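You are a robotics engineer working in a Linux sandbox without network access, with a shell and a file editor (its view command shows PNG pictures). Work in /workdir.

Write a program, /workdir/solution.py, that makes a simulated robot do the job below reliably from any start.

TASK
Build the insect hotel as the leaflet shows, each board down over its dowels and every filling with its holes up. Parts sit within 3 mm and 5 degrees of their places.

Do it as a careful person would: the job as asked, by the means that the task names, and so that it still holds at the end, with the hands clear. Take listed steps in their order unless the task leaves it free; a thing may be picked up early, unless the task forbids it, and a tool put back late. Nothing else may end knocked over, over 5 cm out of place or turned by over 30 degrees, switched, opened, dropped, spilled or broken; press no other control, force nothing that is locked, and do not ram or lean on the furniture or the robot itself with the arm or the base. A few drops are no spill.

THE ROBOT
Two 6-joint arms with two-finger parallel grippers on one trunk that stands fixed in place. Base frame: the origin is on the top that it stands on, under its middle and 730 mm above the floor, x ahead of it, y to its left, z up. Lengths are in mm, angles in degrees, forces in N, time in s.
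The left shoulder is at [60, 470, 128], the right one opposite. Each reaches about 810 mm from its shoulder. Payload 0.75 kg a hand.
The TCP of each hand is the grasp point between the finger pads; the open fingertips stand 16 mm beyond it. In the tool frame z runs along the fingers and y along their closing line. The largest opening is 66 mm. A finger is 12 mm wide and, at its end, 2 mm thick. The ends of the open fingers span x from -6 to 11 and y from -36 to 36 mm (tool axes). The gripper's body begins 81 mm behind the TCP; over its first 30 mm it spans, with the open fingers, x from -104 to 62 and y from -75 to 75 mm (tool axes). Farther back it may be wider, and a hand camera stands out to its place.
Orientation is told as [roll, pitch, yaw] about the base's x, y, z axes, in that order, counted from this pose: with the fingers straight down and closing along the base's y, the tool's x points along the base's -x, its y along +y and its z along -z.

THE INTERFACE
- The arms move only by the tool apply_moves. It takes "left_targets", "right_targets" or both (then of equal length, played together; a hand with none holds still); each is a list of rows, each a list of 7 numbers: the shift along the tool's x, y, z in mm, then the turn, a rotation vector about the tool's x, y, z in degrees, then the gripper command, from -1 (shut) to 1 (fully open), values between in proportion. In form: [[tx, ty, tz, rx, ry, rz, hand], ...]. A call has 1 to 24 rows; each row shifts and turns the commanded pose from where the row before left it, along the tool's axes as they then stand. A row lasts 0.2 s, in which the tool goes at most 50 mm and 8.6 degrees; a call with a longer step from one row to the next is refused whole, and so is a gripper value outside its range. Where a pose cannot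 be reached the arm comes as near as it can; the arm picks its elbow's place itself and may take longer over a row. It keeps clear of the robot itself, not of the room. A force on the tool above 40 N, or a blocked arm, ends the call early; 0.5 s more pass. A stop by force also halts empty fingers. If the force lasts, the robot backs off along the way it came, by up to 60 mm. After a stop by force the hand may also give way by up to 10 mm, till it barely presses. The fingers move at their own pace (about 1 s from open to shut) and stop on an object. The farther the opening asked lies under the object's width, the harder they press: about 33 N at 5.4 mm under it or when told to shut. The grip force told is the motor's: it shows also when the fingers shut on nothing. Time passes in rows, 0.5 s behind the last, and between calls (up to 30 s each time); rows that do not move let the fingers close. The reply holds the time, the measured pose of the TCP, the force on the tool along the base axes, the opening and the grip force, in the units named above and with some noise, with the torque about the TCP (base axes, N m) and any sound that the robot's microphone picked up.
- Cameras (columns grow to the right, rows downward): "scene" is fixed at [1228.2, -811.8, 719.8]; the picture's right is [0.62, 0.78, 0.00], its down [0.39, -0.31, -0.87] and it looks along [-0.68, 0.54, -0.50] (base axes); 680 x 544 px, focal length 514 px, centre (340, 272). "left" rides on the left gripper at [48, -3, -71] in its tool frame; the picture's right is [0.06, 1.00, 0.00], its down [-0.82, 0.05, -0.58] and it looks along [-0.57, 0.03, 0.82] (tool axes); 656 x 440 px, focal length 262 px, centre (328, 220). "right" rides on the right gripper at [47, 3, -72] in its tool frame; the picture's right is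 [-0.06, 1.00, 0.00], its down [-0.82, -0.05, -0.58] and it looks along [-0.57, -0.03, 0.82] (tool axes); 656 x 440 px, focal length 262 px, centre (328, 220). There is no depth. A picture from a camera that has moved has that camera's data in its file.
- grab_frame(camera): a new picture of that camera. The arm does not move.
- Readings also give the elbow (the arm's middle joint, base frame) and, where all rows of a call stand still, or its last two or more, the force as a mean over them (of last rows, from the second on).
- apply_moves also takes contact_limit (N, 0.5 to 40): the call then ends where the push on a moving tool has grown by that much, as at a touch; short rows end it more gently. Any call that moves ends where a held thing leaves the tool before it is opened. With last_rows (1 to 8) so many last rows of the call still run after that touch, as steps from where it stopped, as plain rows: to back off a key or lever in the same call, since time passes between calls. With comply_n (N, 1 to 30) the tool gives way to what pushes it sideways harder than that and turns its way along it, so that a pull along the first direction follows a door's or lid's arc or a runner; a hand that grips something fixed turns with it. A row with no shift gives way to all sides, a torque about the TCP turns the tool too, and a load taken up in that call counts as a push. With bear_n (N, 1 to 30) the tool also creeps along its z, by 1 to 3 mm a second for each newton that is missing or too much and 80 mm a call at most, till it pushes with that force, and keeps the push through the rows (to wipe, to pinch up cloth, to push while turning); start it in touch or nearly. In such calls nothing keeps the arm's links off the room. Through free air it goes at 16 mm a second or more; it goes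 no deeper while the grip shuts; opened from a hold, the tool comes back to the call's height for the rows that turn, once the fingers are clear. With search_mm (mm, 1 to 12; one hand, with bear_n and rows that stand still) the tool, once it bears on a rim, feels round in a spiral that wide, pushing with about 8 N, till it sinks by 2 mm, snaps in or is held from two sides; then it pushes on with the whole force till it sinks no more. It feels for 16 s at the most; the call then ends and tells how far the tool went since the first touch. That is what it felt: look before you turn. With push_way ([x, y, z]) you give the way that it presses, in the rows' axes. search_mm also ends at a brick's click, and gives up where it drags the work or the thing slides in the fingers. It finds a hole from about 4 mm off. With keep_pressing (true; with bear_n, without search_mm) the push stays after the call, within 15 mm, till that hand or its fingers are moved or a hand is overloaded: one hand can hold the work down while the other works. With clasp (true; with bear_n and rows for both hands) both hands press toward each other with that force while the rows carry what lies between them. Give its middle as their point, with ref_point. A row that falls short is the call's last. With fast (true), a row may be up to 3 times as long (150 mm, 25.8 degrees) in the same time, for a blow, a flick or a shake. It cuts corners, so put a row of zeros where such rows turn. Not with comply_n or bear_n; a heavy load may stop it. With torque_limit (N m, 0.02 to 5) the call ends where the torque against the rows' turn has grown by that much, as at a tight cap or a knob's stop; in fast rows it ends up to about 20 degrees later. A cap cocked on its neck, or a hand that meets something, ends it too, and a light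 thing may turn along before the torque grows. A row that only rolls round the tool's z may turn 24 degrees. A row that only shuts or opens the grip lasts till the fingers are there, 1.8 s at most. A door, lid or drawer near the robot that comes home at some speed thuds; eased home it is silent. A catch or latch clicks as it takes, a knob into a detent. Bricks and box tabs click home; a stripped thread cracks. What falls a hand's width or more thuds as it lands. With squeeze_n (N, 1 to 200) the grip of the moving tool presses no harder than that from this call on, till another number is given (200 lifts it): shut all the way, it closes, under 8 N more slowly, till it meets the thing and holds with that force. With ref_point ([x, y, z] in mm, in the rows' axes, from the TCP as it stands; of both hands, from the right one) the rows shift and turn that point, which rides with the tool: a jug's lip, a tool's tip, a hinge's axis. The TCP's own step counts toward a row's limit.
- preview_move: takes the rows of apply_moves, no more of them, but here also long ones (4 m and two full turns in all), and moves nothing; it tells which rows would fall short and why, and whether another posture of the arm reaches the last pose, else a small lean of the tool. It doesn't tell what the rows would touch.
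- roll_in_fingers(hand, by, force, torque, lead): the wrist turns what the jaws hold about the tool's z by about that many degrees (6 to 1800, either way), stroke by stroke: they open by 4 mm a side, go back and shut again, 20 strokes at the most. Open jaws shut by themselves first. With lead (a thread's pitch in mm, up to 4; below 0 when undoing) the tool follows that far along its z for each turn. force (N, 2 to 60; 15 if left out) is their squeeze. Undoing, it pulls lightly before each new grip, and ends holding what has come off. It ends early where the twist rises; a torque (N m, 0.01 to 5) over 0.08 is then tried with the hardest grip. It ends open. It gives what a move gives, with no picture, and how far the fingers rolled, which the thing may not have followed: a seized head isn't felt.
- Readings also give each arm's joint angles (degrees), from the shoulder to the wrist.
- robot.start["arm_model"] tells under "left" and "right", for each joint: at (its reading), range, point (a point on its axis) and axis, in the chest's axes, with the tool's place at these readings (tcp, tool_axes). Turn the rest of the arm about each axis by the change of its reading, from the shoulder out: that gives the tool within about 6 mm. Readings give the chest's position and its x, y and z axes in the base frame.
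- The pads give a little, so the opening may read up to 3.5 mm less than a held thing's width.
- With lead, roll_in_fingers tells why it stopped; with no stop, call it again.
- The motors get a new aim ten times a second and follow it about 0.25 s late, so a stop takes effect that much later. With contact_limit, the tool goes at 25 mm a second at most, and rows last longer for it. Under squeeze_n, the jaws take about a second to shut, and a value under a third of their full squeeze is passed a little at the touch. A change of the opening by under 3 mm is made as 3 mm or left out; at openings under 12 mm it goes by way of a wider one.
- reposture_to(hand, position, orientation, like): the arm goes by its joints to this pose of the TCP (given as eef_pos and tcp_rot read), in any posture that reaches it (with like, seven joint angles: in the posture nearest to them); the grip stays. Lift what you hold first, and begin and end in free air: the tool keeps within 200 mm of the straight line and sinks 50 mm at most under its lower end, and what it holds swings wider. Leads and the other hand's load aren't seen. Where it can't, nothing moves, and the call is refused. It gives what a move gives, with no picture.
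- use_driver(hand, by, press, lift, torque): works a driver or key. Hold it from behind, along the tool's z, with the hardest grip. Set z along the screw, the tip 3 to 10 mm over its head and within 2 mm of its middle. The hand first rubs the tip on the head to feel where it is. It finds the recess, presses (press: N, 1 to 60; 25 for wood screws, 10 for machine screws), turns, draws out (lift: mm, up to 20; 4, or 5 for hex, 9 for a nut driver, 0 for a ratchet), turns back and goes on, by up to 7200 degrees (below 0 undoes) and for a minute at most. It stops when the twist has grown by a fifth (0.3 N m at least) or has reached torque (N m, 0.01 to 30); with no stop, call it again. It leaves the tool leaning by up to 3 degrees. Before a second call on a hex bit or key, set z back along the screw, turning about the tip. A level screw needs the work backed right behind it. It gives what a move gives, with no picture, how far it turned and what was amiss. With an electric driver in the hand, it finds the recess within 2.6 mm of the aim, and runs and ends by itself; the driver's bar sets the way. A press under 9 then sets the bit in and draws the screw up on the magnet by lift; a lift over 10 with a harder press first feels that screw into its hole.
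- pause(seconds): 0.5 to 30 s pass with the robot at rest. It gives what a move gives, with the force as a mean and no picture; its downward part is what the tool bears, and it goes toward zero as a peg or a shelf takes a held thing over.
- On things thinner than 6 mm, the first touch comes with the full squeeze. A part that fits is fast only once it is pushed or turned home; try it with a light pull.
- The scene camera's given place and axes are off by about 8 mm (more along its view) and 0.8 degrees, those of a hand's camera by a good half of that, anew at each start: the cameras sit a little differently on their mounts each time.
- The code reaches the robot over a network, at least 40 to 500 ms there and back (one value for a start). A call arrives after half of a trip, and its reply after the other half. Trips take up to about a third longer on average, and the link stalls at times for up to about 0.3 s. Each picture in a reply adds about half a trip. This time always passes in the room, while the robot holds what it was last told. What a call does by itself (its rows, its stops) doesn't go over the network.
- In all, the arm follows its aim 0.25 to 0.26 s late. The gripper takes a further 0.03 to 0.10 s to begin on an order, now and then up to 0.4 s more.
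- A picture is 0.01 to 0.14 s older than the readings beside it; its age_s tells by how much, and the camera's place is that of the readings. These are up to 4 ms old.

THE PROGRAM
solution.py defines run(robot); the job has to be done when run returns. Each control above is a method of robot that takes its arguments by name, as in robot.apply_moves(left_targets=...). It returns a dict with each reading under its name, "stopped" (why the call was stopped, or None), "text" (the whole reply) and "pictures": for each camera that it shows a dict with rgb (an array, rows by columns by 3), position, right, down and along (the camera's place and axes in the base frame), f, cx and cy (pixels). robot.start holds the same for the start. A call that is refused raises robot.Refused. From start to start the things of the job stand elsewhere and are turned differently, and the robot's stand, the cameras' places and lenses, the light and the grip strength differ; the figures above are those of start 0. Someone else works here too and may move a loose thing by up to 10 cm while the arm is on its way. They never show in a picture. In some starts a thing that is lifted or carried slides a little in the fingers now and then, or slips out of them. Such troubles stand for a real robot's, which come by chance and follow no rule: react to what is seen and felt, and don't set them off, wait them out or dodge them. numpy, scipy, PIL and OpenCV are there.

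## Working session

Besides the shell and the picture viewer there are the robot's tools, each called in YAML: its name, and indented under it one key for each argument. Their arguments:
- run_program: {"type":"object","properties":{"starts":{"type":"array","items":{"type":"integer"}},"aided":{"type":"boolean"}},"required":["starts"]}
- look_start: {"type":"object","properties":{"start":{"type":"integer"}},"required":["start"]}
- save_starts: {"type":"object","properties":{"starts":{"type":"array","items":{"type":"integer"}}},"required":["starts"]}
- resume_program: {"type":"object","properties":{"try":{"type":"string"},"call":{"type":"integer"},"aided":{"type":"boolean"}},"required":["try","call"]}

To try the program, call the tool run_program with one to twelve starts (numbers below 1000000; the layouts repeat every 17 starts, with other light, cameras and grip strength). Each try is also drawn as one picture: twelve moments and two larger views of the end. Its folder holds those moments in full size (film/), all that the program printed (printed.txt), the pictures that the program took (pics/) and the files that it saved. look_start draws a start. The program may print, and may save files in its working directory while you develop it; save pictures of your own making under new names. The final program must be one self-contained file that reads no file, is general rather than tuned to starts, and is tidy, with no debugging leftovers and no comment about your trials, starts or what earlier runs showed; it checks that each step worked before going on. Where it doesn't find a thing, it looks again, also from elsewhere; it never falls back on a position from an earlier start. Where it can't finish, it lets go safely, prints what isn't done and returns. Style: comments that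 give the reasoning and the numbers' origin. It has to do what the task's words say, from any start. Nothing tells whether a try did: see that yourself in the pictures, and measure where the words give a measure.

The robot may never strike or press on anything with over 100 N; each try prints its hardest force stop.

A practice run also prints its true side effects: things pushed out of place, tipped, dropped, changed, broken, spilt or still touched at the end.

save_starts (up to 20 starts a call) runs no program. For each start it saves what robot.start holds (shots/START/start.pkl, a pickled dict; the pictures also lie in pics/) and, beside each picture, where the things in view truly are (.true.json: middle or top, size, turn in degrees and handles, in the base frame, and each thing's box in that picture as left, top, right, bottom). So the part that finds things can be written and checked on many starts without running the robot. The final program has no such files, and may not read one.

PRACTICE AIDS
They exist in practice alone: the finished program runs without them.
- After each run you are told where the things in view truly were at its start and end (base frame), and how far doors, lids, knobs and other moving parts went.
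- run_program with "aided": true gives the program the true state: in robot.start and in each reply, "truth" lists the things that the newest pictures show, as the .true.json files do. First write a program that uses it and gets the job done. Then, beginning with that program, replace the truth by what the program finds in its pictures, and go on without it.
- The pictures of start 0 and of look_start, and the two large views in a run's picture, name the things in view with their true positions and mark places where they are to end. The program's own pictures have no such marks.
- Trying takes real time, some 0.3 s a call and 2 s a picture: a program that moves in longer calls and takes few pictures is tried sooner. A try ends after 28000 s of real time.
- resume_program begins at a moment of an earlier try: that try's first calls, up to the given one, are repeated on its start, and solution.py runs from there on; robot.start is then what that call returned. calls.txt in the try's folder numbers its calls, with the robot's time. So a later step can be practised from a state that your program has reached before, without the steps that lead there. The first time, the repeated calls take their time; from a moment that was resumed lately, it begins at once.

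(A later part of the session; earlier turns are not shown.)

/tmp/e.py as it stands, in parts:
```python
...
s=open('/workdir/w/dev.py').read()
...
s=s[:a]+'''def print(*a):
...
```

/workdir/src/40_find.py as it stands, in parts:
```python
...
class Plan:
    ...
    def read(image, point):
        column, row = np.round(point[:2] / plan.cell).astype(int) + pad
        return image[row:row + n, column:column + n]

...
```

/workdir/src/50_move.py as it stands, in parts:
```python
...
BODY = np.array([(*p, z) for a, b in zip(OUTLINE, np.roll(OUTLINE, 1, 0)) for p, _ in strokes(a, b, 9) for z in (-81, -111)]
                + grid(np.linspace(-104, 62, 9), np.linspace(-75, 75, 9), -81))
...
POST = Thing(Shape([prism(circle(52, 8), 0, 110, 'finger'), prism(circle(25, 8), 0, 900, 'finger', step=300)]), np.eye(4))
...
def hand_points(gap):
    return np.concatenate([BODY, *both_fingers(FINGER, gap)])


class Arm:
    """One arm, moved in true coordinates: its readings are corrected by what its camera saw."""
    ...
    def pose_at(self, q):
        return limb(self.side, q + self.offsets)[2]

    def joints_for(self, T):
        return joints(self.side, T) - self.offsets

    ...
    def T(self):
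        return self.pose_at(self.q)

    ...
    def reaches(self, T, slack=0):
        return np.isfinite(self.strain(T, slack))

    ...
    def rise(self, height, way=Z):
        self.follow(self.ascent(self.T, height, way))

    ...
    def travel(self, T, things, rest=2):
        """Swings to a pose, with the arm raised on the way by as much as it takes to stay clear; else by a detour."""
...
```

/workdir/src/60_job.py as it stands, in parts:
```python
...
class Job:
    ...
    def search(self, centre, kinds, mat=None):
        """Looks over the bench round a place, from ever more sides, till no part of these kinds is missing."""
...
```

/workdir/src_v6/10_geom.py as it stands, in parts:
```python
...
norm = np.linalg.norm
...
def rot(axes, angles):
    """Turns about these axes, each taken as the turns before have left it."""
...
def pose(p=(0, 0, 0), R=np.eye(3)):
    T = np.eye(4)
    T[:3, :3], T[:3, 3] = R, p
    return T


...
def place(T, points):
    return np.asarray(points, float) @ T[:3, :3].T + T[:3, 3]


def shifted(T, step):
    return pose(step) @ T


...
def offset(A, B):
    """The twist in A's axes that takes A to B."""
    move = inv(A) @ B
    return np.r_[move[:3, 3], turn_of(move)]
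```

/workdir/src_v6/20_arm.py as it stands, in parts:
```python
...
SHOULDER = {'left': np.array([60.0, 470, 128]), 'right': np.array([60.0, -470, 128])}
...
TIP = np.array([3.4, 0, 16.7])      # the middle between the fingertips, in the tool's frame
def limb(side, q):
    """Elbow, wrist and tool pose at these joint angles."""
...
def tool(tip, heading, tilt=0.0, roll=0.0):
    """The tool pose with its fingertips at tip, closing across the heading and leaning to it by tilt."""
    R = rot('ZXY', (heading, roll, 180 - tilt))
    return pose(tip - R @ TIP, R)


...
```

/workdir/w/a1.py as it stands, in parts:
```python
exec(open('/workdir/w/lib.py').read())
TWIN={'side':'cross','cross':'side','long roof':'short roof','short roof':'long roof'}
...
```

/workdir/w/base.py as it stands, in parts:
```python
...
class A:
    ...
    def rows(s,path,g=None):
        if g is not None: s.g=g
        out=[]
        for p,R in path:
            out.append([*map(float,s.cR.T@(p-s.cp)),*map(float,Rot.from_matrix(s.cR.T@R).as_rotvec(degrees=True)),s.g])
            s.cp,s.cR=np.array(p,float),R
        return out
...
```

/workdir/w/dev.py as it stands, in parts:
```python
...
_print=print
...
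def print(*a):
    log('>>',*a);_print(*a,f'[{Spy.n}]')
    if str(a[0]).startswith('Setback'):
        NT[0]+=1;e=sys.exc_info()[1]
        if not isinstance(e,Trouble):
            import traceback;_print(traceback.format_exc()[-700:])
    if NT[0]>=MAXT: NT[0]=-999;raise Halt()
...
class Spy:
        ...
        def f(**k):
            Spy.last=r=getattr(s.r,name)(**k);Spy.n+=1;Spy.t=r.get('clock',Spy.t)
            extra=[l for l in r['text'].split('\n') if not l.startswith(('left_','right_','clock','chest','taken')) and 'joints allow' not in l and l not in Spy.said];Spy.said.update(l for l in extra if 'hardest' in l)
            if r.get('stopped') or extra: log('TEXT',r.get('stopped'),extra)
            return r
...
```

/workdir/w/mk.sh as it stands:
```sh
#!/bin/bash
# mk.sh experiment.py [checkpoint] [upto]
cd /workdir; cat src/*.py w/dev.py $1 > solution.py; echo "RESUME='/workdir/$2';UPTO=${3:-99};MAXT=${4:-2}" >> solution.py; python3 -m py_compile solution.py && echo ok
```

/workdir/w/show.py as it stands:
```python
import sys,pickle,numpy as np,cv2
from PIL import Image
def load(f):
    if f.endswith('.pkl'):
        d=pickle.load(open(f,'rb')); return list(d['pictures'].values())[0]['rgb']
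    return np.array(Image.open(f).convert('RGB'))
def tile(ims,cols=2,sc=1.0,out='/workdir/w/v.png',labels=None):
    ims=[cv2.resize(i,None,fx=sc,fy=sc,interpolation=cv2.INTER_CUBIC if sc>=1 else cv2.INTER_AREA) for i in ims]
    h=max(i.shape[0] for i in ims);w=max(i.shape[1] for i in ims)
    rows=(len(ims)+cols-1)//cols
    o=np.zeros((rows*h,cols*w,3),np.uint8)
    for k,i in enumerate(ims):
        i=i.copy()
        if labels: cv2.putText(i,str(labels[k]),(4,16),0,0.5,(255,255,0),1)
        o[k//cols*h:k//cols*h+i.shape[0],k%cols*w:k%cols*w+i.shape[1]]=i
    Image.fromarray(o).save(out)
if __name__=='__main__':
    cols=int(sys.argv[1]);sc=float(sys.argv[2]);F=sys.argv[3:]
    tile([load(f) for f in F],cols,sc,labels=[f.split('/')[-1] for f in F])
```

```bash
cd /workdir; sed -n 880,940p runs/034_start37/log.txt | cut -c1-260; echo; grep -n -B12 -A3 "Setback.*out of reach" runs/034_start49/log.txt | cut -c1-260
```

```text
[688 1277s] fit 0688_4 reeds [-0.3  1.4 -0.7  1.   1.1 -0.1] 93 0.84
[688 1277s] RESULT check reeds [-0.3  1.4 -0.7  1.   1.1 -0.1] -0.5 0.84
[688 1277s] CHECKPOINT 688
[688 1277s] STEP advance 15
[688 1277s] TAKE reeds [379.1 351.8  12.8] [-1.  0. -0.] grip 1504 [ 0.   1.9 24.2] way [ 0.8  0.  -0.6] skew 0 fam -1
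[690 1285s] l travel 19 [309. 349. 106.] err [-0.1  0.4  4.8 -1.5 -1.4 -0. ] dq [ -12 -138   70  165   -9 -207] F [ 3.7 -3.8 -1.2] op 42.2 
[691 1285s] fit 0691_5 reeds [0.5 1.3 1.4 0.6 0.6 1. ] 47 0.96
[692 1287s] l travel 4 [340. 349.  52.] err [-0.3 -2.4 -5.6  0.7  0.6 -0.1] dq [-61 167 -42  -8  38 -44] F [-4.   2.3  1.2] op 42.2 
[693 1287s] fit 0693_6 reeds [ 0.7  0.1  0.3 -0.3 -0.2 -0. ] 61 0.05
[694 1291s] l travel 11 [293. 331. 122.] err [-1.6  1.8  3.6 -0.3 -0.4  0.5] dq [ -7 -98  17   9  51 -49] F [ 1.5  0.2 -4. ] op 42.2 
[696 1297s] l travel 19 [334. 408. 115.] err [ 4.8 -2.3 -3.2 -0.4  0.2 -0.3] dq [-18 144 -58 -62 -54  57] F [-3.1 -1.   0.1] op 42.2 
[697 1297s] fit 0697_7 reeds [ 6.7  1.3  4.6 -4.  -4.4 -0.1] 117 0.09
[697 1297s] >> Setback with 15 parts built in: the reeds does not show where it was
[697 1297s] CHECKPOINT 697
[698 1299s] l rise 5 [329. 410. 192.] err [-4.   2.7  1.7  0.2 -0.1 -0.4] dq [ 53 -80  31  11  68  74] F [ 0.9 -1.1 -4.2] op 42.2 
[699 1303s] l travel 11 [400.  46. 175.] err [  2.   -2.1 -11.3   1.5   0.7   0.3] dq [ -17  200 -140   54  105  -45] F [-5.4  8.  -2.8] op 66.0 
[701 1311s] l travel 13 [290. 496. 262.] err [-1.5  5.1 -0.6 -2.2 -0.7 -0.1] dq [ 329  -50   53 -234  -45  313] F [6.  0.9 2.4] op 66.0 
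[703 1314s] l travel 7 [224. 294. 254.] err [ 4.  -5.7 -8.7  2.   0.2  0.2] dq [-121  214   -2  119  -55 -133] F [-2.8  4.6 -2.3] op 66.0 
[705 1318s] l travel 8 [375. 299. 262.] err [-1.2  2.5 -0.8 -1.   0.8 -0. ] dq [  97  -29   52 -129    4   83] F [-5.3  1.9 -4.8] op 66.0 
[707 1322s] l travel 14 [416. 394. 264.] err [ 0.9  1.7  1.3  0.1  0.1 -0. ] dq [ 23  21 -50  11  39  25] F [-5.2  1.6 -3.7] op 66.0 
[708 1322s] fit 0708_8 mat [ 2.1  5.1  0.2 -0.   0.   0. ] 158 1.0
[708 1322s] fit 0708_9 mat [-1.2  0.7  0.2 -0.  -0.  -0.2] 452 0.92
[708 1322s] SEARCHED 700 [377.7 352.4  11.5] {}
[708 1322s] CHECKPOINT 708
[708 1322s] BELIEF [('reeds', [680.0, 244.0, 13.0], 89), ('reeds', [279.0, 403.0, 14.0], 90)]
[708 1322s] TAKE reeds [300.4 389.8  13.5] [-0.8  0.5  0. ] grip 1609 [ 0.7 -2.7 24.9] way [ 0.2 -0.4 -0.9] skew 5 fam -1
[709 1330s] l travel 21 [267. 431. 123.] err [ 2.2 -2.9  5.5 -0.9 -1.7  0.6] dq [   2 -125    6 -125  -44    4] F [5.2 0.  1.4] op 42.2 
[710 1330s] fit 0710_0 reeds [ 0.1 -2.5  1.2 -0.3 -0.  -0.1] 52 0.98
[711 1332s] l travel 2 [271. 421.  54.] err [-1.4  1.8 -6.4  0.1  1.1 -0.9] dq [ 70 173   9 -37 -13 196] F [0.7 0.5 4.1] op 42.2 
[712 1332s] fit 0712_1 reeds [-0.   0.5  0.3 -0.1  0.  -0.7] 52 0.98
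[713 1334s] l settle 4 [271. 414.  49.] err [-1.1 -1.8 -0.1  0.2 -0.1  0.3] dq [ -97  -41   30   62  -49 -158] F [-0.5  1.1  2.7] op 42.2 
[714 1336s] l settle 4 [272. 417.  50.] err [-0.3  0.7  0.9  0.1 -0.  -0.1] dq [ 15 -25  -8  26  35  -3] F [0.7 1.5 3.2] op 42.2 
[715 1338s] TEXT None ["left hand out of reach, approached as far as the arm can: row 4 (row 4: the arm would meet the robot's body; short by 4.0 mm and 0.0 degrees)"]
[715 1338s] >> Setback with 15 parts built in: the left arm stopped: out of reach
[715 1338s] CHECKPOINT 715
[716 1341s] l rise 11 [269. 414. 187.] err [-3.7  1.7 -3.1 -0.   0.5 -0.4] dq [ 70 -31  69 -27  43 103] F [ 0.8 -0.1 -4.2] op 42.2 
[719 1354s] l travel 26 [403.  48. 174.] err [  4.9  -0.2 -12.3   1.7   0.8  -0.1] dq [  27  221 -159   32  119   39] F [-6.1  7.8 -3.4] op 66.0 
[720 1354s] TAKE reeds [299.1 390.6  11.5] [-0.8  0.5  0. ] grip 1526 [-0.  -2.8 24.2] way [ 0.3 -0.1 -0.9] skew 0 fam -1
[723 1372s] l travel 26 [253. 408. 117.] err [-2.1 -3.7  0.9 -2.3 -1.5  0.4] dq [  63 -186  127 -241 -129  115] F [ 4.  -1.9  2. ] op 42.5 
[724 1372s] fit 0724_2 reeds [-0.6 -0.4 -0.4  0.3  0.2 -0.2] 52 0.98
[725 1374s] l travel 3 [267. 406.  54.] err [-2.4 -1.1 -6.1  0.7  1.4 -0.1] dq [-103  155    3  111  -10 -168] F [0.7 1.6 4.2] op 42.5 
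[726 1374s] fit 0726_3 reeds [ 0.3  0.6  0.4  0.2 -0.1  0.2] 51 1.0
[727 1377s] l settle 4 [270. 408.  48.] err [ 0.7  0.6 -0.1 -0.1 -0.1 -0.2] dq [ 47  12  -2 -61 -12 112] F [0.2 0.  2.3] op 42.5 
[728 1378s] TEXT None ["left hand out of reach, approached as far as the arm can: row 4 (row 4: the arm would meet the robot's body; short by 5.0 mm and 0.0 degrees)"]
[728 1378s] >> Setback with 15 parts built in: the left arm stopped: out of reach
[728 1378s] CHECKPOINT 728
[729 1382s] l rise 11 [267. 411. 188.] err [-2.9  2.6 -1.5  0.   0.7  0.2] dq [ 82 -26  28 -35  70  63] F [ 1.2  0.7 -3.6] op 42.5 
[732 1395s] l travel 26 [400.  46. 173.] err [  1.9  -2.5 -13.    1.6   0.5  -0.5] dq [ -20  202 -109   52   68   34] F [-5.4  7.7 -3. ] op 66.0 
[733 1395s] TAKE reeds [299.2 390.8  11.7] [-0.8  0.5  0. ] grip 1526 [-0.  -2.8 24.2] way [ 0.3 -0.1 -0.9] skew 0 fam -1
[736 1413s] l travel 26 [254. 410. 115.] err [-1.6 -2.3 -0.1 -2.3 -1.3  0.7] dq [ 127 -164  134 -272 -135  162] F [ 3.4 -1.5  1.8] op 41.8 
[737 1413s] fit 0737_4 reeds [-0.1 -0.6 -0.4 -0.2 -0.2 -0.2] 52 0.94
[738 1415s] l travel 2 [266. 408.  56.] err [-3.   0.6 -3.7  0.9  1.4 -0.3] dq [ -58   85   -9  110   73 -104] F [-0.7  0.6  3. ] op 41.8 
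[739 1415s] fit 0739_5 reeds [0.1 0.6 0.3 0.1 0.1 0. ] 52 0.98
[740 1418s] l settle 4 [269. 406.  47.] err [-0.3 -1.3 -0.7 -0.5  0.2  0. ] dq [  16   21    6 -111  -14   89] F [-0.2 -0.1  2.4] op 41.8 
[741 1420s] l settle 4 [270. 408.  48.] err [ 0.2  0.5 -0.5 -0.  -0.1 -0.4] dq [ 37  11   7 -52 -18 115] F [-0.4 -0.1  3. ] op 41.8 
[742 1422s] TEXT None ["left hand out of reach, approached as far as the arm can: row 4 (row 4: the arm would meet the robot's body; short by 5.0 mm and 0.0 degrees)"]
[742 1422s] >> Setback with 15 parts built in: the left arm stopped: out of reach
[742 1422s] CHECKPOINT 742
[743 1425s] l rise 11 [267. 411. 188.] err [-3.2  2.4 -1.9  0.6  0.5  0.4] dq [-15 -32  35  69  60 -67] F [ 2.2  0.2 -3.4] op 41.8 
[746 1438s] l travel 26 [402.  48. 177.] err [ 3.6 -0.8 -9.3  1.3  0.6 -0.6] dq [  21  180 -141    9  102   82] F [-5.4  8.4 -3.6] op 66.0 
[747 1438s] TAKE reeds [299.3 390.7  11.8] [-0.8  0.5  0. ] grip 1526 [-0.  -2.8 24.2] way [ 0.3 -0.1 -0.9] skew 0 fam -1

987-[761 1323s] l travel 9 [440.  56. 140.] err [-0.6  0.5 -2.6  0.2 -0.3 -0.1] dq [-13 -21  92  39 -72 -19] F [-4.1  6.3 -1.6] op 65.5 
988-[763 1327s] l travel 14 [485.  88. 147.] err [ 0.8 -1.1  4.1 -0.7  0.3 -0.3] dq [  25   39 -132  -86   87   27] F [ 3.3 -2.6  2.2] op 65.5 
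989-[764 1327s] fit 0764_6 hotel [-0.1  0.2  1.3 -0.1  0.1  0.1] 658 0.73
990-[764 1327s] fit 0764_7 hotel [-0.3 -0.2 -0.8 -0.1 -0.4 -0. ] 777 0.75
991-[764 1327s] fit 0764_8 reeds [-0.5 -0.5  0.1 -0.   0.2  0. ] 64 0.94
992-[764 1327s] RESULT check reeds [-0.5 -0.5  0.1 -0.   0.2  0. ] 0.1 0.94
993-[764 1327s] CHECKPOINT 764
994-[764 1327s] STEP advance 16
995-[764 1327s] TAKE reeds [384.5 463.   11.3] [-1.   0.2  0. ] grip 1475 [-0.8 -2.9 40. ] way [ 0.7  0.1 -0.7] skew -21 fam 9
996-[766 1338s] l travel 20 [286. 473. 103.] err [-4.5 -2.1  3.2 -1.  -1.5  0.9] dq [ 162 -243  137 -171  133   99] F [4.6 2.5 0.5] op 41.8 
997-[767 1338s] fit 0767_9 reeds [ 0.9 -1.2  0.5 -0.4 -0.  -0.1] 62 0.9
998-[768 1340s] TEXT None ["left hand out of reach, approached as far as the arm can: row 3 (row 3: the arm would meet the robot's body; short by 21.0 mm and 1.0 degrees)"]
999:[768 1340s] >> Setback with 16 parts built in: the left arm stopped: out of reach
1000-[768 1340s] CHECKPOINT 768
1001-[769 1342s] l rise 7 [301. 472. 192.] err [ 0.9  1.5  2.   0.3 -0.5  0.2] dq [ 18 -13 -19  -2 -20  12] F [ 0.7  2.3 -3.7] op 41.8 
1002-[772 1354s] l travel 26 [393. 105. 193.] err [  1.8  -0.3 -13.6   1.4   0.9  -0.3] dq [  5 151  11  21   4  38] F [-6.1  6.5 -2.6] op 65.7 
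1003-[773 1354s] TAKE reeds [383.9 462.2  10.1] [-1.   0.2  0. ] grip 1475 [-0.8 -2.9 40. ] way [ 0.7  0.1 -0.7] skew -21 fam 9
1004-[775 1368s] l travel 26 [290. 471. 101.] err [-0.5 -3.5  1.9 -1.5 -1.   0.6] dq [  46  -74   76 -230   58   91] F [4.5 2.1 0.5] op 42.0 
1005-[776 1368s] fit 0776_0 reeds [ 0.3  0.6 -0.2  1.  -0.1  0.1] 62 0.97
1006-[777 1370s] TEXT None ["left hand out of reach, approached as far as the arm can: row 2 (row 2: the arm would meet the robot's body; short by 6.0 mm and 1.0 degrees)"]
1007:[777 1370s] >> Setback with 16 parts built in: the left arm stopped: out of reach
1008-[777 1370s] CHECKPOINT 777
1009-[778 1372s] l rise 7 [291. 470. 188.] err [-1.7 -0.8 -1.6  0.1 -0.   0.2] dq [-16 -55  52  17 -26 -29] F [ 0.8  0.9 -2.9] op 42.0 
1010-[781 1385s] l travel 26 [394. 104. 196.] err [  1.   -0.8 -10.3   1.2   1.   -0.4] dq [  1 142 -39   1  51  42] F [-4.8  5.2 -1.8] op 65.9 
```

```bash
cd /workdir; cat > w/e7.py <<'E'
def run(robot):
    import json
    out=[]
    rng=np.random.default_rng(1)
    for side,N in (('left',420),('right',120)):
        arm=Arm(robot,side)
        arm.rise(max(1,330-arm.T[2,3]))
        arm.travel(tool(SHOULDER[side]*[1,1,0]+rot('Z',0)@(330,0,300),0,-4),[POST])
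        n=0
        while n<N:
            h=rng.uniform(-100,60)*(1 if side=='left' else -1);r=rng.uniform(150,340)
            tip=SHOULDER[side]*[1,1,0]+rot('Z',h)@(r,0,5)
            az=h+rng.uniform(-90,90);tilt=rng.uniform(-15,65);spin=rng.uniform(-180,180)
            R=rot('ZYZ',(az,180-tilt,spin));T=pose(tip-R@TIP,R)
            if not arm.reaches(T,2): continue
            way=rot('Z',h)@(0.7,0,0.7)
            top=shifted(T,130*way)
            if not arm.reaches(top,2): continue
            qs=list(np.linspace(arm.q,arm.joints_for(top),9)[1:])+[arm.joints_for(shifted(T,d*way)) for d in np.linspace(130,0,17)[1:]]
            here=arm.T;rows=[]
            for q in qs:
                there=arm.pose_at(q);rows.append([*map(float,offset(here,there)),1.0]);here=there
            try: t=robot.preview_move(**{side+'_targets':rows})['text']
            except robot.Refused as e: t='REF '+str(e)
            out.append((side,np.array(qs).tolist(),t));n+=1
    json.dump(out,open('probe.json','w'))
    for o in out[:5]: _print(o[2][:400])
E
bash w/mk.sh w/e7.py none
```

```text
ok
```

run_program:
  starts: [0]

```text
start 0: the program ran to its end; ended at 92 s after 544 calls; force stops 0; side effects: none; picture: runs/037_start0/film.png
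truly, at the start (base frame, mm): hotel back board middle [498.0, 23.0, 12.0], turned -178.0 degrees; hotel side board middle [574.0, -310.0, 37.0], turned 88.0 degrees; hotel side board middle [407.0, -306.0, 37.0], turned 88.0 degrees; hotel cross board middle [490.0, -308.0, 37.0], turned 88.0 degrees; hotel cross board middle [658.0, -312.0, 37.0], turned 88.0 degrees; hotel divider middle [596.0, -179.0, 37.0], turned 88.0 degrees; hotel divider middle [486.0, -176.0, 37.0], turned 88.0 degrees; hotel ceiling board middle [532.0, -309.0, 37.0], turned 88.0 degrees; long roof board middle [449.0, -307.0, 41.0], turned 88.0 degrees; short roof board middle [616.0, -311.0, 41.0], turned 88.0 degrees; drilled nest block middle [592.0, 225.0, 34.0], turned 143.0 degrees; drilled nest block middle [543.0, 420.0, 34.0], turned -45.0 degrees; clay nest brick middle [513.0, 322.0, 34.0], turned -79.0 degrees; clay nest brick middle [687.0, 423.0, 13.0], turned -86.0 degrees; reed bundle middle [399.0, 432.0, 34.0], turned 131.0 degrees; reed bundle middle [509.0, 209.0, 34.0], turned 33.0 degrees
truly, at the end (base frame, mm): hotel back board middle [498.0, 23.0, 12.0], turned -178.0 degrees; hotel side board middle [574.0, -310.0, 37.0], turned 88.0 degrees; hotel side board middle [407.0, -306.0, 37.0], turned 88.0 degrees; hotel cross board middle [490.0, -308.0, 37.0], turned 88.0 degrees; hotel cross board middle [658.0, -312.0, 37.0], turned 88.0 degrees; hotel divider middle [596.0, -179.0, 37.0], turned 88.0 degrees; hotel divider middle [486.0, -176.0, 37.0], turned 88.0 degrees; hotel ceiling board middle [532.0, -309.0, 37.0], turned 88.0 degrees; long roof board middle [449.0, -307.0, 41.0], turned 88.0 degrees; short roof board middle [616.0, -311.0, 41.0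], turned 88.0 degrees; drilled nest block middle [592.0, 225.0, 34.0], turned 143.0 degrees; drilled nest block middle [543.0, 420.0, 34.0], turned -45.0 degrees; clay nest brick middle [513.0, 322.0, 34.0], turned -79.0 degrees; clay nest brick middle [687.0, 423.0, 13.0], turned -86.0 degrees; reed bundle middle [399.0, 432.0, 34.0], turned 131.0 degrees; reed bundle middle [509.0, 209.0, 34.0], turned 33.0 degrees
every row is in reach
left hand would fall short: row 24 (row 24: the arm would meet the robot's body; short by 6.0 mm and 0.0 degrees; no clear posture reaches the last pose from here; it does with the tool turned by [-10.0, 11.0, -1.0] degrees about the base axes)
every row is in reach
every row is in reach
every row is in reach
```

```bash
cd /workdir; export OMP_NUM_THREADS=1 OPENBLAS_NUM_THREADS=1; sed -n 1,15p w/lib.py; cat > w/pr1.py <<'E'
exec(open('/workdir/w/lib.py').read())
import json,re
D=json.load(open('/workdir/runs/037_start0/probe.json'))
print(Counter(re.sub(r'[-\d.]+','N',d[2])[:110] for d in D).most_common(12))
E
python3 w/pr1.py
```

```text
import sys,pickle,glob,time; sys.path.insert(0,'/workdir/w')
for f in sorted(glob.glob('/workdir/src/*.py')): exec(compile(open(f).read(),f,'exec'))
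import show
np.set_printoptions(suppress=True,precision=2,linewidth=170)
def overlay(v,things,others=(),gam=1.0):
    im=np.clip(255*(v.rgb/255)**gam,0,255).astype('u1').copy();im[v.hidden>0]//=2
    for t in things:
        P,uv,ac,ch=v.marks(t,[o for o in [*things,*others] if o is not t])
        if len(P):
            d,ok=v.seek(uv,ac,ch,2);ok=ok>.8
            for u,g in zip(uv,ok&(abs(d)<1)): cv2.circle(im,tuple((u*16).round().astype(int)),12,(0,255,0) if g else (255,0,255),-1,cv2.LINE_AA,4)
    return im
import json,os
from PIL import Image
class Spy: pass
[('every row is in reach', 462), ("left hand would fall short: row N (row N: the arm would meet the robot's body; short by N mm and N degrees; no", 19), ("left hand would fall short: row N, N (row N: the arm would meet the robot's body; short by N mm and N degrees;", 12), ("left hand would fall short: row N, N, N, N, N (row N: the arm would meet the robot's body; short by N mm and N", 9), ("left hand would fall short: row N, N, N, N (row N: the arm would meet the robot's body; short by N mm and N de", 7), ("left hand would fall short: row N, N, N (row N: the arm would meet the robot's body; short by N mm and N degre", 6), ('left hand would fall short: row N, N, N, N, N, N, N, N, N, N, N, N, N, N, N, N, N (row N: the arm would meet t', 4), ("right hand would fall short: row N, N (row N: the arm would meet the robot's body; short by N mm and N degrees", 4), ('right hand would fall short: row N, N, N, N, N, N, N, N, N, N, N, N, N, N, N, N, N (row N: the arm would meet ', 3), ("right hand would fall short: row N, N, N, N, N (row N: the arm would meet the robot's body; short by N mm and ", 3), ('left hand would fall short: row N, N, N, N, N, N, N, N, N (row N: joint N at its end (N is at the shoulder); s', 2), ("right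 hand would fall short: row N, N, N, N (row N: the arm would meet the robot's body; short by N mm and N d", 2)]
```

```bash
cd /workdir; export OMP_NUM_THREADS=1 OPENBLAS_NUM_THREADS=1; cat > w/pr1.py <<'E'
exec(open('/workdir/w/lib.py').read())
import json,re
D=json.load(open('/workdir/runs/037_start0/probe.json'))
S=[]
for side,qs,t in D:
    qs=np.array(qs)
    if 'every row' in t: first=25
    elif "robot's body" in t.split(';')[0]: first=int(re.search(r'row (\d+)',t).group(1))
    else: continue
    for k in range(7,min(first,24)):
        S.append((side,qs[k],k+1==first))
print(len(S),sum(s[2] for s in S))
y=np.array([s[2] for s in S])
def feats(pts,H):
    out=[]
    for side,q,b in S:
        e,w,T=limb(side,q);P=place(T,pts)-SHOULDER[side]*[1,1,0]
        r=np.hypot(P[:,0],P[:,1])
        out.append(np.hypot(r,np.maximum(P[:,2]-H,0)).min())
    return np.array(out)
def rep(name,f):
    print(name,'bad',np.percentile(f[y],[0,10,50,90,100]).round(),'good',np.percentile(f[~y],[0,.3,1,3]).round(),'good under max bad',(f[~y]<f[y].max()).sum())
for H in (40,80,128,160):
    rep(f'body{H}',feats(BODY,H))
    rep(f'hand{H}',feats(hand_points(66),H))
    for z in (0,-50,-81,-120,-200): rep(f'pt{z},{H}',feats(np.array([[0,0,z]]),H))
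for side,q,b in S:
    if b: e,w,T=limb(side,q);print(side,q.round(),(T[:3,3]-SHOULDER[side]*[1,1,0]).round(),(w-SHOULDER[side]*[1,1,0]).round())
E
python3 w/pr1.py
```

```text
8854 75
body40 bad [ 50.  83. 107. 324. 373.] good [ 55.  83.  98. 115.] good under max bad 8743
hand40 bad [ 50.  83. 106. 324. 373.] good [ 55.  83.  98. 114.] good under max bad 8745
pt0,40 bad [154. 164. 178. 384. 434.] good [158. 170. 178. 190.] good under max bad 8770
pt-50,40 bad [147. 161. 178. 399. 446.] good [154. 173. 182. 194.] good under max bad 8768
pt-81,40 bad [150. 168. 186. 407. 456.] good [157. 179. 189. 201.] good under max bad 8761
pt-120,40 bad [163. 182. 200. 420. 471.] good [171. 193. 202. 215.] good under max bad 8754
pt-200,40 bad [211. 226. 246. 464. 510.] good [198. 223. 237. 253.] good under max bad 8738
body80 bad [ 27.  63.  91. 312. 358.] good [33. 61. 79. 98.] good under max bad 8738
hand80 bad [ 27.  63.  91. 312. 358.] good [33. 61. 79. 98.] good under max bad 8739
pt0,80 bad [154. 164. 178. 379. 429.] good [158. 170. 178. 190.] good under max bad 8772
pt-50,80 bad [145. 158. 174. 389. 436.] good [151. 168. 176. 188.] good under max bad 8768
pt-81,80 bad [142. 158. 175. 395. 444.] good [148. 168. 178. 190.] good under max bad 8760
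pt-120,80 bad [146. 164. 184. 404. 456.] good [153. 174. 185. 197.] good under max bad 8754
pt-200,80 bad [183. 199. 223. 442. 490.] good [178. 198. 211. 227.] good under max bad 8738
body128 bad [ 24.  60.  86. 299. 345.] good [30. 53. 69. 90.] good under max bad 8734
hand128 bad [ 24.  60.  86. 299. 345.] good [30. 53. 69. 90.] good under max bad 8734
pt0,128 bad [154. 164. 178. 378. 428.] good [158. 170. 178. 190.] good under max bad 8772
pt-50,128 bad [145. 158. 174. 382. 430.] good [151. 168. 176. 188.] good under max bad 8767
pt-81,128 bad [141. 157. 173. 385. 434.] good [147. 165. 175. 186.] good under max bad 8758
pt-120,128 bad [139. 155. 173. 390. 443.] good [144. 162. 173. 186.] good under max bad 8753
pt-200,128 bad [157. 169. 196. 420. 469.] good [154. 174. 186. 202.] good under max bad 8738
body160 bad [ 24.  60.  85. 294. 340.] good [30. 53. 69. 89.] good under max bad 8734
hand160 bad [ 24.  60.  85. 294. 340.] good [30. 53. 69. 89.] good under max bad 8734
pt0,160 bad [154. 164. 178. 378. 428.] good [158. 170. 178. 190.] good under max bad 8772
pt-50,160 bad [145. 158. 174. 380. 429.] good [151. 168. 176. 188.] good under max bad 8766
pt-81,160 bad [141. 157. 173. 381. 431.] good [147. 165. 175. 186.] good under max bad 8758
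pt-120,160 bad [139. 154. 172. 383. 436.] good [144. 161. 172. 184.] good under max bad 8751
pt-200,160 bad [145. 155. 183. 408. 458.] good [142. 161. 173. 189.] good under max bad 8736
left [-26. -19. 154.  -1.  44. -66.] [158. -78.  22.] [155. -75. 221.]
left [ -1. -18. 156.  41.  42. 128.] [191.  86.  30.] [166.  -2. 208.]
left [-36. -23. 154.  -3.  49.  49.] [ 130. -105.   33.] [134. -98. 233.]
left [-35. -22. 157.  31.  28. 133.] [211. -90.  36.] [127. -90. 217.]
left [ 35. -26. 153. -12.  50.  90.] [160.  74.  45.] [132.  93. 242.]
left [-12.  -7. 152.  49.  59. 113.] [187.  94.  39.] [192. -40. 188.]
left [-108.  -25.  154.   15.   49. -155.] [ -13. -171.   39.] [ -49. -152.  234.]
left [  71.   -7.  156.  -46.   63. -137.] [160.  70.  35.] [ 59. 169. 176.]
left [-100.   15.   97.   25.   72.   97.] [   8. -416.  110.] [ -73. -407.  293.]
left [-68. -26. 160.  16.  40. 126.] [  92. -137.   21.] [  51. -128.  216.]
left [-93. -24. 156.   0.  43. -80.] [  -7. -175.   27.] [  -7. -157.  226.]
left [ 80. -14. 160. -49.  52.  51.] [140. 115.  24.] [ 26. 152. 184.]
left [-28. -19. 157.  33.  43.  37.] [191. -19.  25.] [142. -76. 210.]
left [ -40.  -10.  151.   35.   63. -149.] [169. -10.  38.] [ 149. -126.  199.]
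left [ 15.  -2. 152. -39.  60. -57.] [159. -71.  16.] [195.  50. 170.]
left [ 56. -16. 151. -28.  59. 156.] [154.  83.  44.] [105. 155. 224.]
left [-115.  -15.  154.   41.   56.   42.] [  35. -185.   40.] [ -73. -161.  206.]
left [-29. -28. 157.   4.  42. 106.] [162. -79.  38.] [128. -70. 235.]
left [-48. -18. 154.  27.  47.  78.] [162. -85.  25.] [ 114. -128.  214.]
left [ 31. -19. 153. -14.  47. -46.] [166.  59.  27.] [150.  90. 223.]
left [ 53. -21. 155.   1.  45. 121.] [ 98. 136.  22.] [ 98. 132. 221.]
left [   3.  -13.  153.  -45.   37. -124.] [221. -75.  24.] [182.  10. 201.]
left [-98. -13. 153.  19.  21. 148.] [ -12. -254.   19.] [ -26. -182.  205.]
left [-104.   11.  100.   10.   80.   -4.] [ -52. -358.  112.] [ -94. -385.  305.]
left [ 28.  -5. 150. -33.  58. -19.] [173. -12.  17.] [180.  97. 185.]
left [-88. -25. 153.   1.  50.  90.] [   6. -169.   39.] [   4. -164.  238.]
left [-30. -28. 155.  17.  49. -97.] [167. -46.  45.] [131. -77. 239.]
left [ 38. -19. 153.   0.  45. -82.] [136. 109.  22.] [136. 107. 222.]
left [  75.    1.  149.  -48.   60. -107.] [167. 130.  22.] [ 56. 210. 168.]
left [-61. -22. 156.   5.  48.  35.] [  87. -128.   21.] [  78. -141.  221.]
left [ 78. -21. 155. -33.  55. 151.] [119. 129.  44.] [ 34. 160. 222.]
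left [ -5. -25. 159. -14.  44. 156.] [152. -46.  22.] [143. -12. 218.]
left [-63. -28. 157. -12.  47. -48.] [  50. -160.   38.] [  67. -130.  235.]
left [-50. -15. 154. -31.  50. -37.] [  46. -176.   25.] [ 115. -137.  208.]
left [-101.   17.   90.   11.   75.   61.] [ -48. -425.  112.] [ -86. -425.  308.]
left [ 11. -28. 160.   5.  43.  28.] [148.  41.  22.] [132.  26. 220.]
left [-93.  16.  92.  -2.  73. -31.] [ -31. -424.  113.] [ -25. -424.  312.]
left [ -1.  -0. 151. -44.  58. -25.] [ 147. -122.   15.] [206.  -5. 166.]
left [ -29.  -21.  156.   -6.   39. -106.] [ 155. -102.   21.] [141. -78. 219.]
left [-32. -21. 152.   3.  51. -73.] [146. -83.  33.] [148. -93. 233.]
left [-80. -23. 155.   3.  47. -86.] [  34. -161.   27.] [  27. -157.  227.]
left [-95. -24. 157.  -0.  46.  25.] [ -13. -154.   22.] [ -12. -153.  222.]
left [ 62. -25. 159. -32.  37. 114.] [143. 135.  33.] [ 66. 127. 217.]
left [ -26.    4.  148.  -61.   52. -118.] [ 133. -218.   17.] [200. -97. 161.]
left [-24.  -0. 148. -34.  62. -36.] [  91. -146.   16.] [199. -87. 173.]
left [  22.  -25.  158.   -8.   41. -155.] [160.  46.  21.] [135.  55. 219.]
left [-129.   -8.  149.   39.   54.  110.] [ -37. -204.   30.] [-132. -160.  200.]
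left [-104.    5.  109.   22.   65.   19.] [ -20. -376.  111.] [ -84. -351.  299.]
left [ 48. -15. 153. -34.  59. -33.] [168.  43.  40.] [122. 134. 212.]
left [ 60. -26. 161. -26.  44.  55.] [126.  99.  22.] [ 67. 117. 212.]
left [ 99. -16. 157. -44.  56.  -9.] [ 91. 161.  40.] [-25. 163. 202.]
left [  22.  -19.  154.    2.   44. -114.] [164.  70.  22.] [160.  63. 221.]
left [-91.  15.  94.  -0.  81.  78.] [  -7. -385.  112.] [  -6. -419.  309.]
left [  36.   -9.  151.  -44.   47. -110.] [218.  36.  24.] [158. 116. 197.]
left [ 46. -20. 152. -10.  52. 134.] [135. 102.  33.] [123. 128. 231.]
left [ 58. -28. 160.  -5.  34. -69.] [105. 150.  27.] [ 72. 114. 221.]
left [ -9. -27. 160.   6.  31.  91.] [191. -20.  26.] [135. -21. 218.]
left [ 94. -20. 161. -37.  51.  46.] [ 84. 129.  20.] [-10. 141. 196.]
right [ -58.  -18.  155.   37.   54. -148.] [163. -80.  38.] [  88. -142.  212.]
right [ -65.  -29.  159.   17.   45. -157.] [ 103. -128.   33.] [  57. -126.  227.]
right [100.  10. 100.  -2.  73. -19.] [-57. 383. 113.] [-66. 389. 312.]
right [ -3. -17. 157.  40.  42.  44.] [183.  79.  24.] [162.  -7. 203.]
right [ 60. -20. 153.   6.  50.  58.] [ 69. 149.  27.] [ 85. 149. 226.]
right [ 75. -23. 155.   8.  48.  39.] [ 21. 161.  27.] [ 41. 155. 226.]
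right [ 67. -27. 156.  14.  48. 114.] [ 30. 165.  38.] [ 57. 138. 234.]
right [ 134.   -5.  149.  -55.   54. -123.] [-44. 236.  40.] [-144.  149.  189.]
right [ -3. -19. 153. -30.  56. -37.] [150. -92.  42.] [174. -11. 223.]
right [ 23.  -6. 151.  51.  41. 132.] [163. 182.  19.] [185.  79. 188.]
right [109.   5. 112. -31.  67.   4.] [-26. 363. 110.] [-116.  332.  286.]
right [106.   4. 113. -29.  50. -25.] [-38. 408. 111.] [-95. 335. 288.]
right [  2. -13. 157. -39.  56.  43.] [131. -99.  24.] [167.   5. 191.]
right [ 91.  14.  94.   5.  74. -40.] [-27. 410. 113.] [-11. 416. 312.]
right [ 94.  13.  96.   3.  80. -48.] [-40. 376. 112.] [-31. 408. 309.]
right [ 48.   3. 150.  46.  62. 128.] [  2. 191.  17.] [142. 155. 156.]
right [ -16.  -27.  158.   18.   43. -126.] [176.  -8.  33.] [137. -41. 226.]
```

```bash
cd /workdir; export OMP_NUM_THREADS=1 OPENBLAS_NUM_THREADS=1; cat > w/pr2.py <<'E'
exec(open('/workdir/w/lib.py').read())
import json,re
D=json.load(open('/workdir/runs/037_start0/probe.json'))
S=[]
for side,qs,t in D:
    qs=np.array(qs)
    if 'every row' in t: first=25
    elif "robot's body" in t.split(';')[0]: first=int(re.search(r'row (\d+)',t).group(1))
    else: continue
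    if first<9: continue
    for k in range(7,min(first,24)):
        S.append((side,qs[k],k+1==first))
y=np.array([s[2] for s in S]);Q=np.array([s[1] for s in S])
TT=np.array([shifted(limb(s,q)[2],-SHOULDER[s]*[1,1,0]) for s,q,b in S])
ok=~y|(Q[:,2]>140);y,Q,TT=y[ok],Q[ok],TT[ok]
print('q2 good over 148',(Q[~y,2]>148).sum(),'of',(~y).sum())
from scipy.optimize import differential_evolution
m=Q[:,2]>135;y,Q,TT=y[m],Q[m],TT[m];print(len(y),y.sum())
def d(pts,H):
    P=np.einsum('nij,kj->nki',TT[:,:3,:3],pts)+TT[:,None,:3,3]
    return np.hypot(np.hypot(P[...,0],P[...,1]),np.maximum(P[...,2]-H,0)).min(1)
def f(p):
    return np.minimum(d(np.array([[p[0],p[1],p[2]],[p[0],-p[1],p[2]]]),p[3]),d(np.array([[p[4],0,p[5]]]),p[3])+p[6])
def cost(p):
    v=f(p);t=np.sort(v[y])[-2];return (v[~y]<t).sum()+.001*t
r=differential_evolution(cost,[(-60,60),(0,130),(-130,0),(0,250),(-100,100),(-220,20),(-80,80)],seed=0,maxiter=120,popsize=20,tol=0)
print(r.x,r.fun,np.sort(f(r.x)[y])[[0,10,30,-3,-2,-1]])
for z in (-40,-80,-120,-160,-200):
    v=norm(TT[:,:3,3]+z*TT[:,:3,2]-[0,0,100],axis=1);print(z,np.sort(v[y])[[0,30,-3,-2,-1]],(v[~y]<v[y].max()).sum())
E
python3 w/pr2.py
```

```text
q2 good over 148 717 of 8779
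3286 64
[   0.31   33.92  -61.09   21.42  -97.5  -159.28   -4.32] 57.16237046380769 [143.67 148.2  154.61 162.37 162.37 175.6 ]
-40 [153.23 174.79 237.13 243.98 249.43] 2040
-80 [141.82 169.75 222.39 226.03 234.84] 1599
-120 [141.24 174.79 214.14 214.2  226.47] 1120
-160 [151.6  186.32 213.32 216.25 225.  ] 788
-200 [170.93 204.42 229.11 229.8  230.56] 555
```

```bash
cd /workdir; grep -n "class Thing" -A14 src/30_vision.py; grep -n "class Fit" -A62 src/30_vision.py src/40_find.py | cut -d- -f3- | head -90; grep -n "def refit" -A16 src/*.py | cut -d- -f3-; grep -n "def leeway" -A8 src/*.py | cut -d- -f3-; grep -n -B14 -A3 "leaflet needs" runs/034_start46/log.txt | cut -c1-220 | head -40
```

```text
92:class Thing:
93-    def __init__(self, shape, T, kind=None):
94-        self.shape, self.T, self.kind = shape, T, kind
95-        self.faint = False      # set if it is known to be there though it may not show from above
96-
97-
98-def depth_in(things, points, reach=30):
99-    """How deep each point lies in the things; negative outside them, and told only within reach."""
100-    deepest = np.full(len(points), -float(reach))
101-    for thing in things:
102-        local = place(inv(thing.T), points)
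103-        for solid in thing.shape.solids:
104-            near = norm(local - solid.centre, axis=1) < solid.radius + reach
105-            if near.any():
106-                depth = -(local[near] @ solid.planes[:, :3].T + solid.planes[:, 3]).max(1)
src/30_vision.py:255:class Fit:
    """Fits a thing's pose to its edges in some views.

    spread says how far the pose may be off, along and about its own axes. The result is the pose T,
    its information matrix, the number of marks that should show, those found, their share and their worth.
    """

    def __init__(self, thing, views, others, spread, radii=(8, 4, 2.5, 2), prior=None, doubt=0.0):
        others = [o for o in others if o is not thing]
        prior = thing.T if prior is None else prior
        trial, pull = Thing(thing.shape, thing.T), np.diag(1 / np.square(spread))
        self.T, self.info, self.count, self.share, self.worth = thing.T, np.zeros((6, 6)), 0, 0.0, 0.0
        self.found = np.zeros((0, 3))
        for radius in radii:
            found, scores, self.count = [], [], 0
            for view in views:
                points, uv, across, change = view.marks(trial, others, doubt > 0)
                if len(points):
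                    t, score = view.seek(uv, across, change, radius, doubt)
                    ok = score > 0.8
                    scores.append(score[ok])
                    found.append((view, points[ok], (uv + t[:, None] * across)[ok], across[ok]))
                    self.count += len(points)
            if not found:
                return
            for scale in np.array([0.5, 0.25, 0.25]) * radius:
                miss, slopes = (np.concatenate(part) for part in zip(*(self.misses(trial.T, *f) for f in found)))
                # Neighbouring marks share their errors, so each counts as good to 0.6 px only.
                weights = credit(np.concatenate(scores)) / (1 + (miss / scale)**2) / max(0.6, scale)**2
                self.info = slopes.T @ (weights[:, None] * slopes)
                push = slopes.T @ (weights * miss) + pull @ offset(trial.T, prior)
                trial.T = nudged(trial.T, np.linalg.solve(self.info + pull, push))
        self.found = np.concatenate([points for _, points, *_ in found])[abs(miss) < 1.0]
        self.T, self.share = trial.T, len(self.found) / self.count
        self.worth = 0.6**2 * weights.sum() - 0.3 * self.count

    @staticmethod
    def misses(T, view, points, uv, across):
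        seen, depth = view.project(place(T, points))
        pulled = np.c_[across * view.f, -(across * (seen - view.c)).sum(1)] / depth[:, None]
        pulled = pulled @ view.T[:3, :3].T @ T[:3, :3]
        return ((uv - seen) * across).sum(1), np.c_[pulled, np.radians(np.cross(points, pulled))]
src/40_find.py:368:def refit(thing, views, others, spread, wide=3, doubt=0.0):
    """Fits a thing near to where it is expected, without being caught by the first edges that it meets."""
    others = [o for o in others if o is not thing]
    fits = [Fit(Thing(thing.shape, T), views, others, spread, (4, 2.5, 2), doubt=doubt)
            for T in [thing.T, *scan(thing, views, others, spread, wide, doubt)]]
    return max(fits, key=lambda fit: fit.worth - surprise(offset(thing.T, fit.T), spread))


def hunt(thing, view, others):
    """Fits a large thing that may have been pushed some way across the bench."""
    others = [o for o in others if o is not thing]
    tints = cv2.GaussianBlur(tint(view.rgb), (0, 0), 2)
    shifts = np.pad(Plan((0, 0), 130, 5).xy.reshape(-1, 1, 2), ((0, 0), (0, 0), (0, 1)))
    found = []
    for yaw in range(-60, 61, 4):
        T = twisted(thing.T, np.r_[0, 0, 0, 0, 0, yaw], place(thing.T, thing.shape.solids[0].centre))
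        points, _, across, change = (part[::3] for part in view.marks(Thing(thing.shape, T), []))
src/40_find.py:214:def leeway(T, shift, lean, yaw):
    """How far a thing at rest may be off, told in its own axes, whichever way up it is."""
    return np.r_[abs(T[:3, :3].T)**2 @ (shift, shift, 0.75 * shift), abs(T[:3, :3].T)**2 @ (lean, lean, yaw)]


def hole_worth(thing, views, others):
    """How well a part's holes show where they should. From afar they are easily missed, so one outweighs three."""
    dark = np.concatenate([view.holes(thing, others) for view in views])
    return 13 * dark.sum() - 3 * len(dark)
3732-[3399 10538s] BELIEF [('reeds', [566.0, -76.0, 13.0], 91)]
3733-[3399 10538s] TAKE reeds [584.3 -59.1  13.6] [-0.7 -0.7 -0. ] grip 542 [ 0.   2.8 24.2] way [ 0.2  0.3 -0.9] skew 10 fam -1
3734-[3400 10545s] l travel 14 [382. 555. 328.] err [-1.3 -2.1 -2.9 -2.3  0.   0.1] dq [ 100  -15   84 -235   -4   14] F [7.3 2.2 4.1] op 66.0 
3735-[3401 10551s] r travel 21 [ 562. -102.  103.] err [  3.6  -0.7 -12.1  -1.2   0.3  -0.2] dq [   7  188 -153 -103   43   38] F [-10.3  -7.3  -2. ] op 42.0 
3736-[3402 10551s] fit 3402_2 reeds [ 7.7 -2.1  1.6  0.9  4.1  0. ] 52 0.33
3737-[3405 10564s] r travel 28 [ 557. -144.  127.] err [ 0.  -1.2  2.9  0.1  0.1 -0. ] dq [-17 -13 -27  18  44  -3] F [ 8.8  4.9 -0.7] op 42.0 
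3738-[3407 10568s] r travel 12 [499. -89. 118.] err [-0.7 -0.9 -5.9 -0.8 -0.3  0. ] dq [ 26  14  91 -87 -59  41] F [8.9 8.2 1.3] op 42.0 
3739-[3408 10568s] fit 3408_3 reeds [  9.5 -11.5   8.1   0.7   4.3  -0.1] 106 0.25
3740-[3408 10568s] >> Setback with 16 parts built in: the reeds does not show where it was
3741-[3408 10568s] STEP free_hand 16
3742-[3409 10571s] r rise 5 [498. -86. 191.] err [-2.2  2.2  0.6  0.2  0.6 -0. ] dq [  14   46 -106   53   92   11] F [-7.8 -8.4 -3.7] op 42.0 
3743-[3409 10571s] CHECKPOINT 3409
3744-[3409 10571s] STEP return_leaflet 16
3745-[3410 10575s] r travel 15 [141.  -2. 315.] err [-1.6 -2.6 -1.1  0.1 -2.1  0.4] dq [ 103  -95  221 -227 -106   69] F [-1.4  9.4  4.5] op 42.0 
3746:[3411 10575s] >> Setback with 16 parts built in: the leaflet needs another grip
3747-[3411 10575s] CHECKPOINT 3411
3748-[3412 10578s] r travel 10 [432. -62. 200.] err [ 1.  -1.9 -4.9 -0.4  1.7 -0.5] dq [ -56  142 -175   97  178   18] F [-9.6 -9.8 -4.1] op 66.0 
3749-[3414 10587s] r travel 13 [110. -90. 332.] err [-7.2 -4.7 -1.3  1.  -1.7  0.2] dq [ 244 -155  219 -436 -136  344] F [0.5 4.9 3.2] op 42.9 
```

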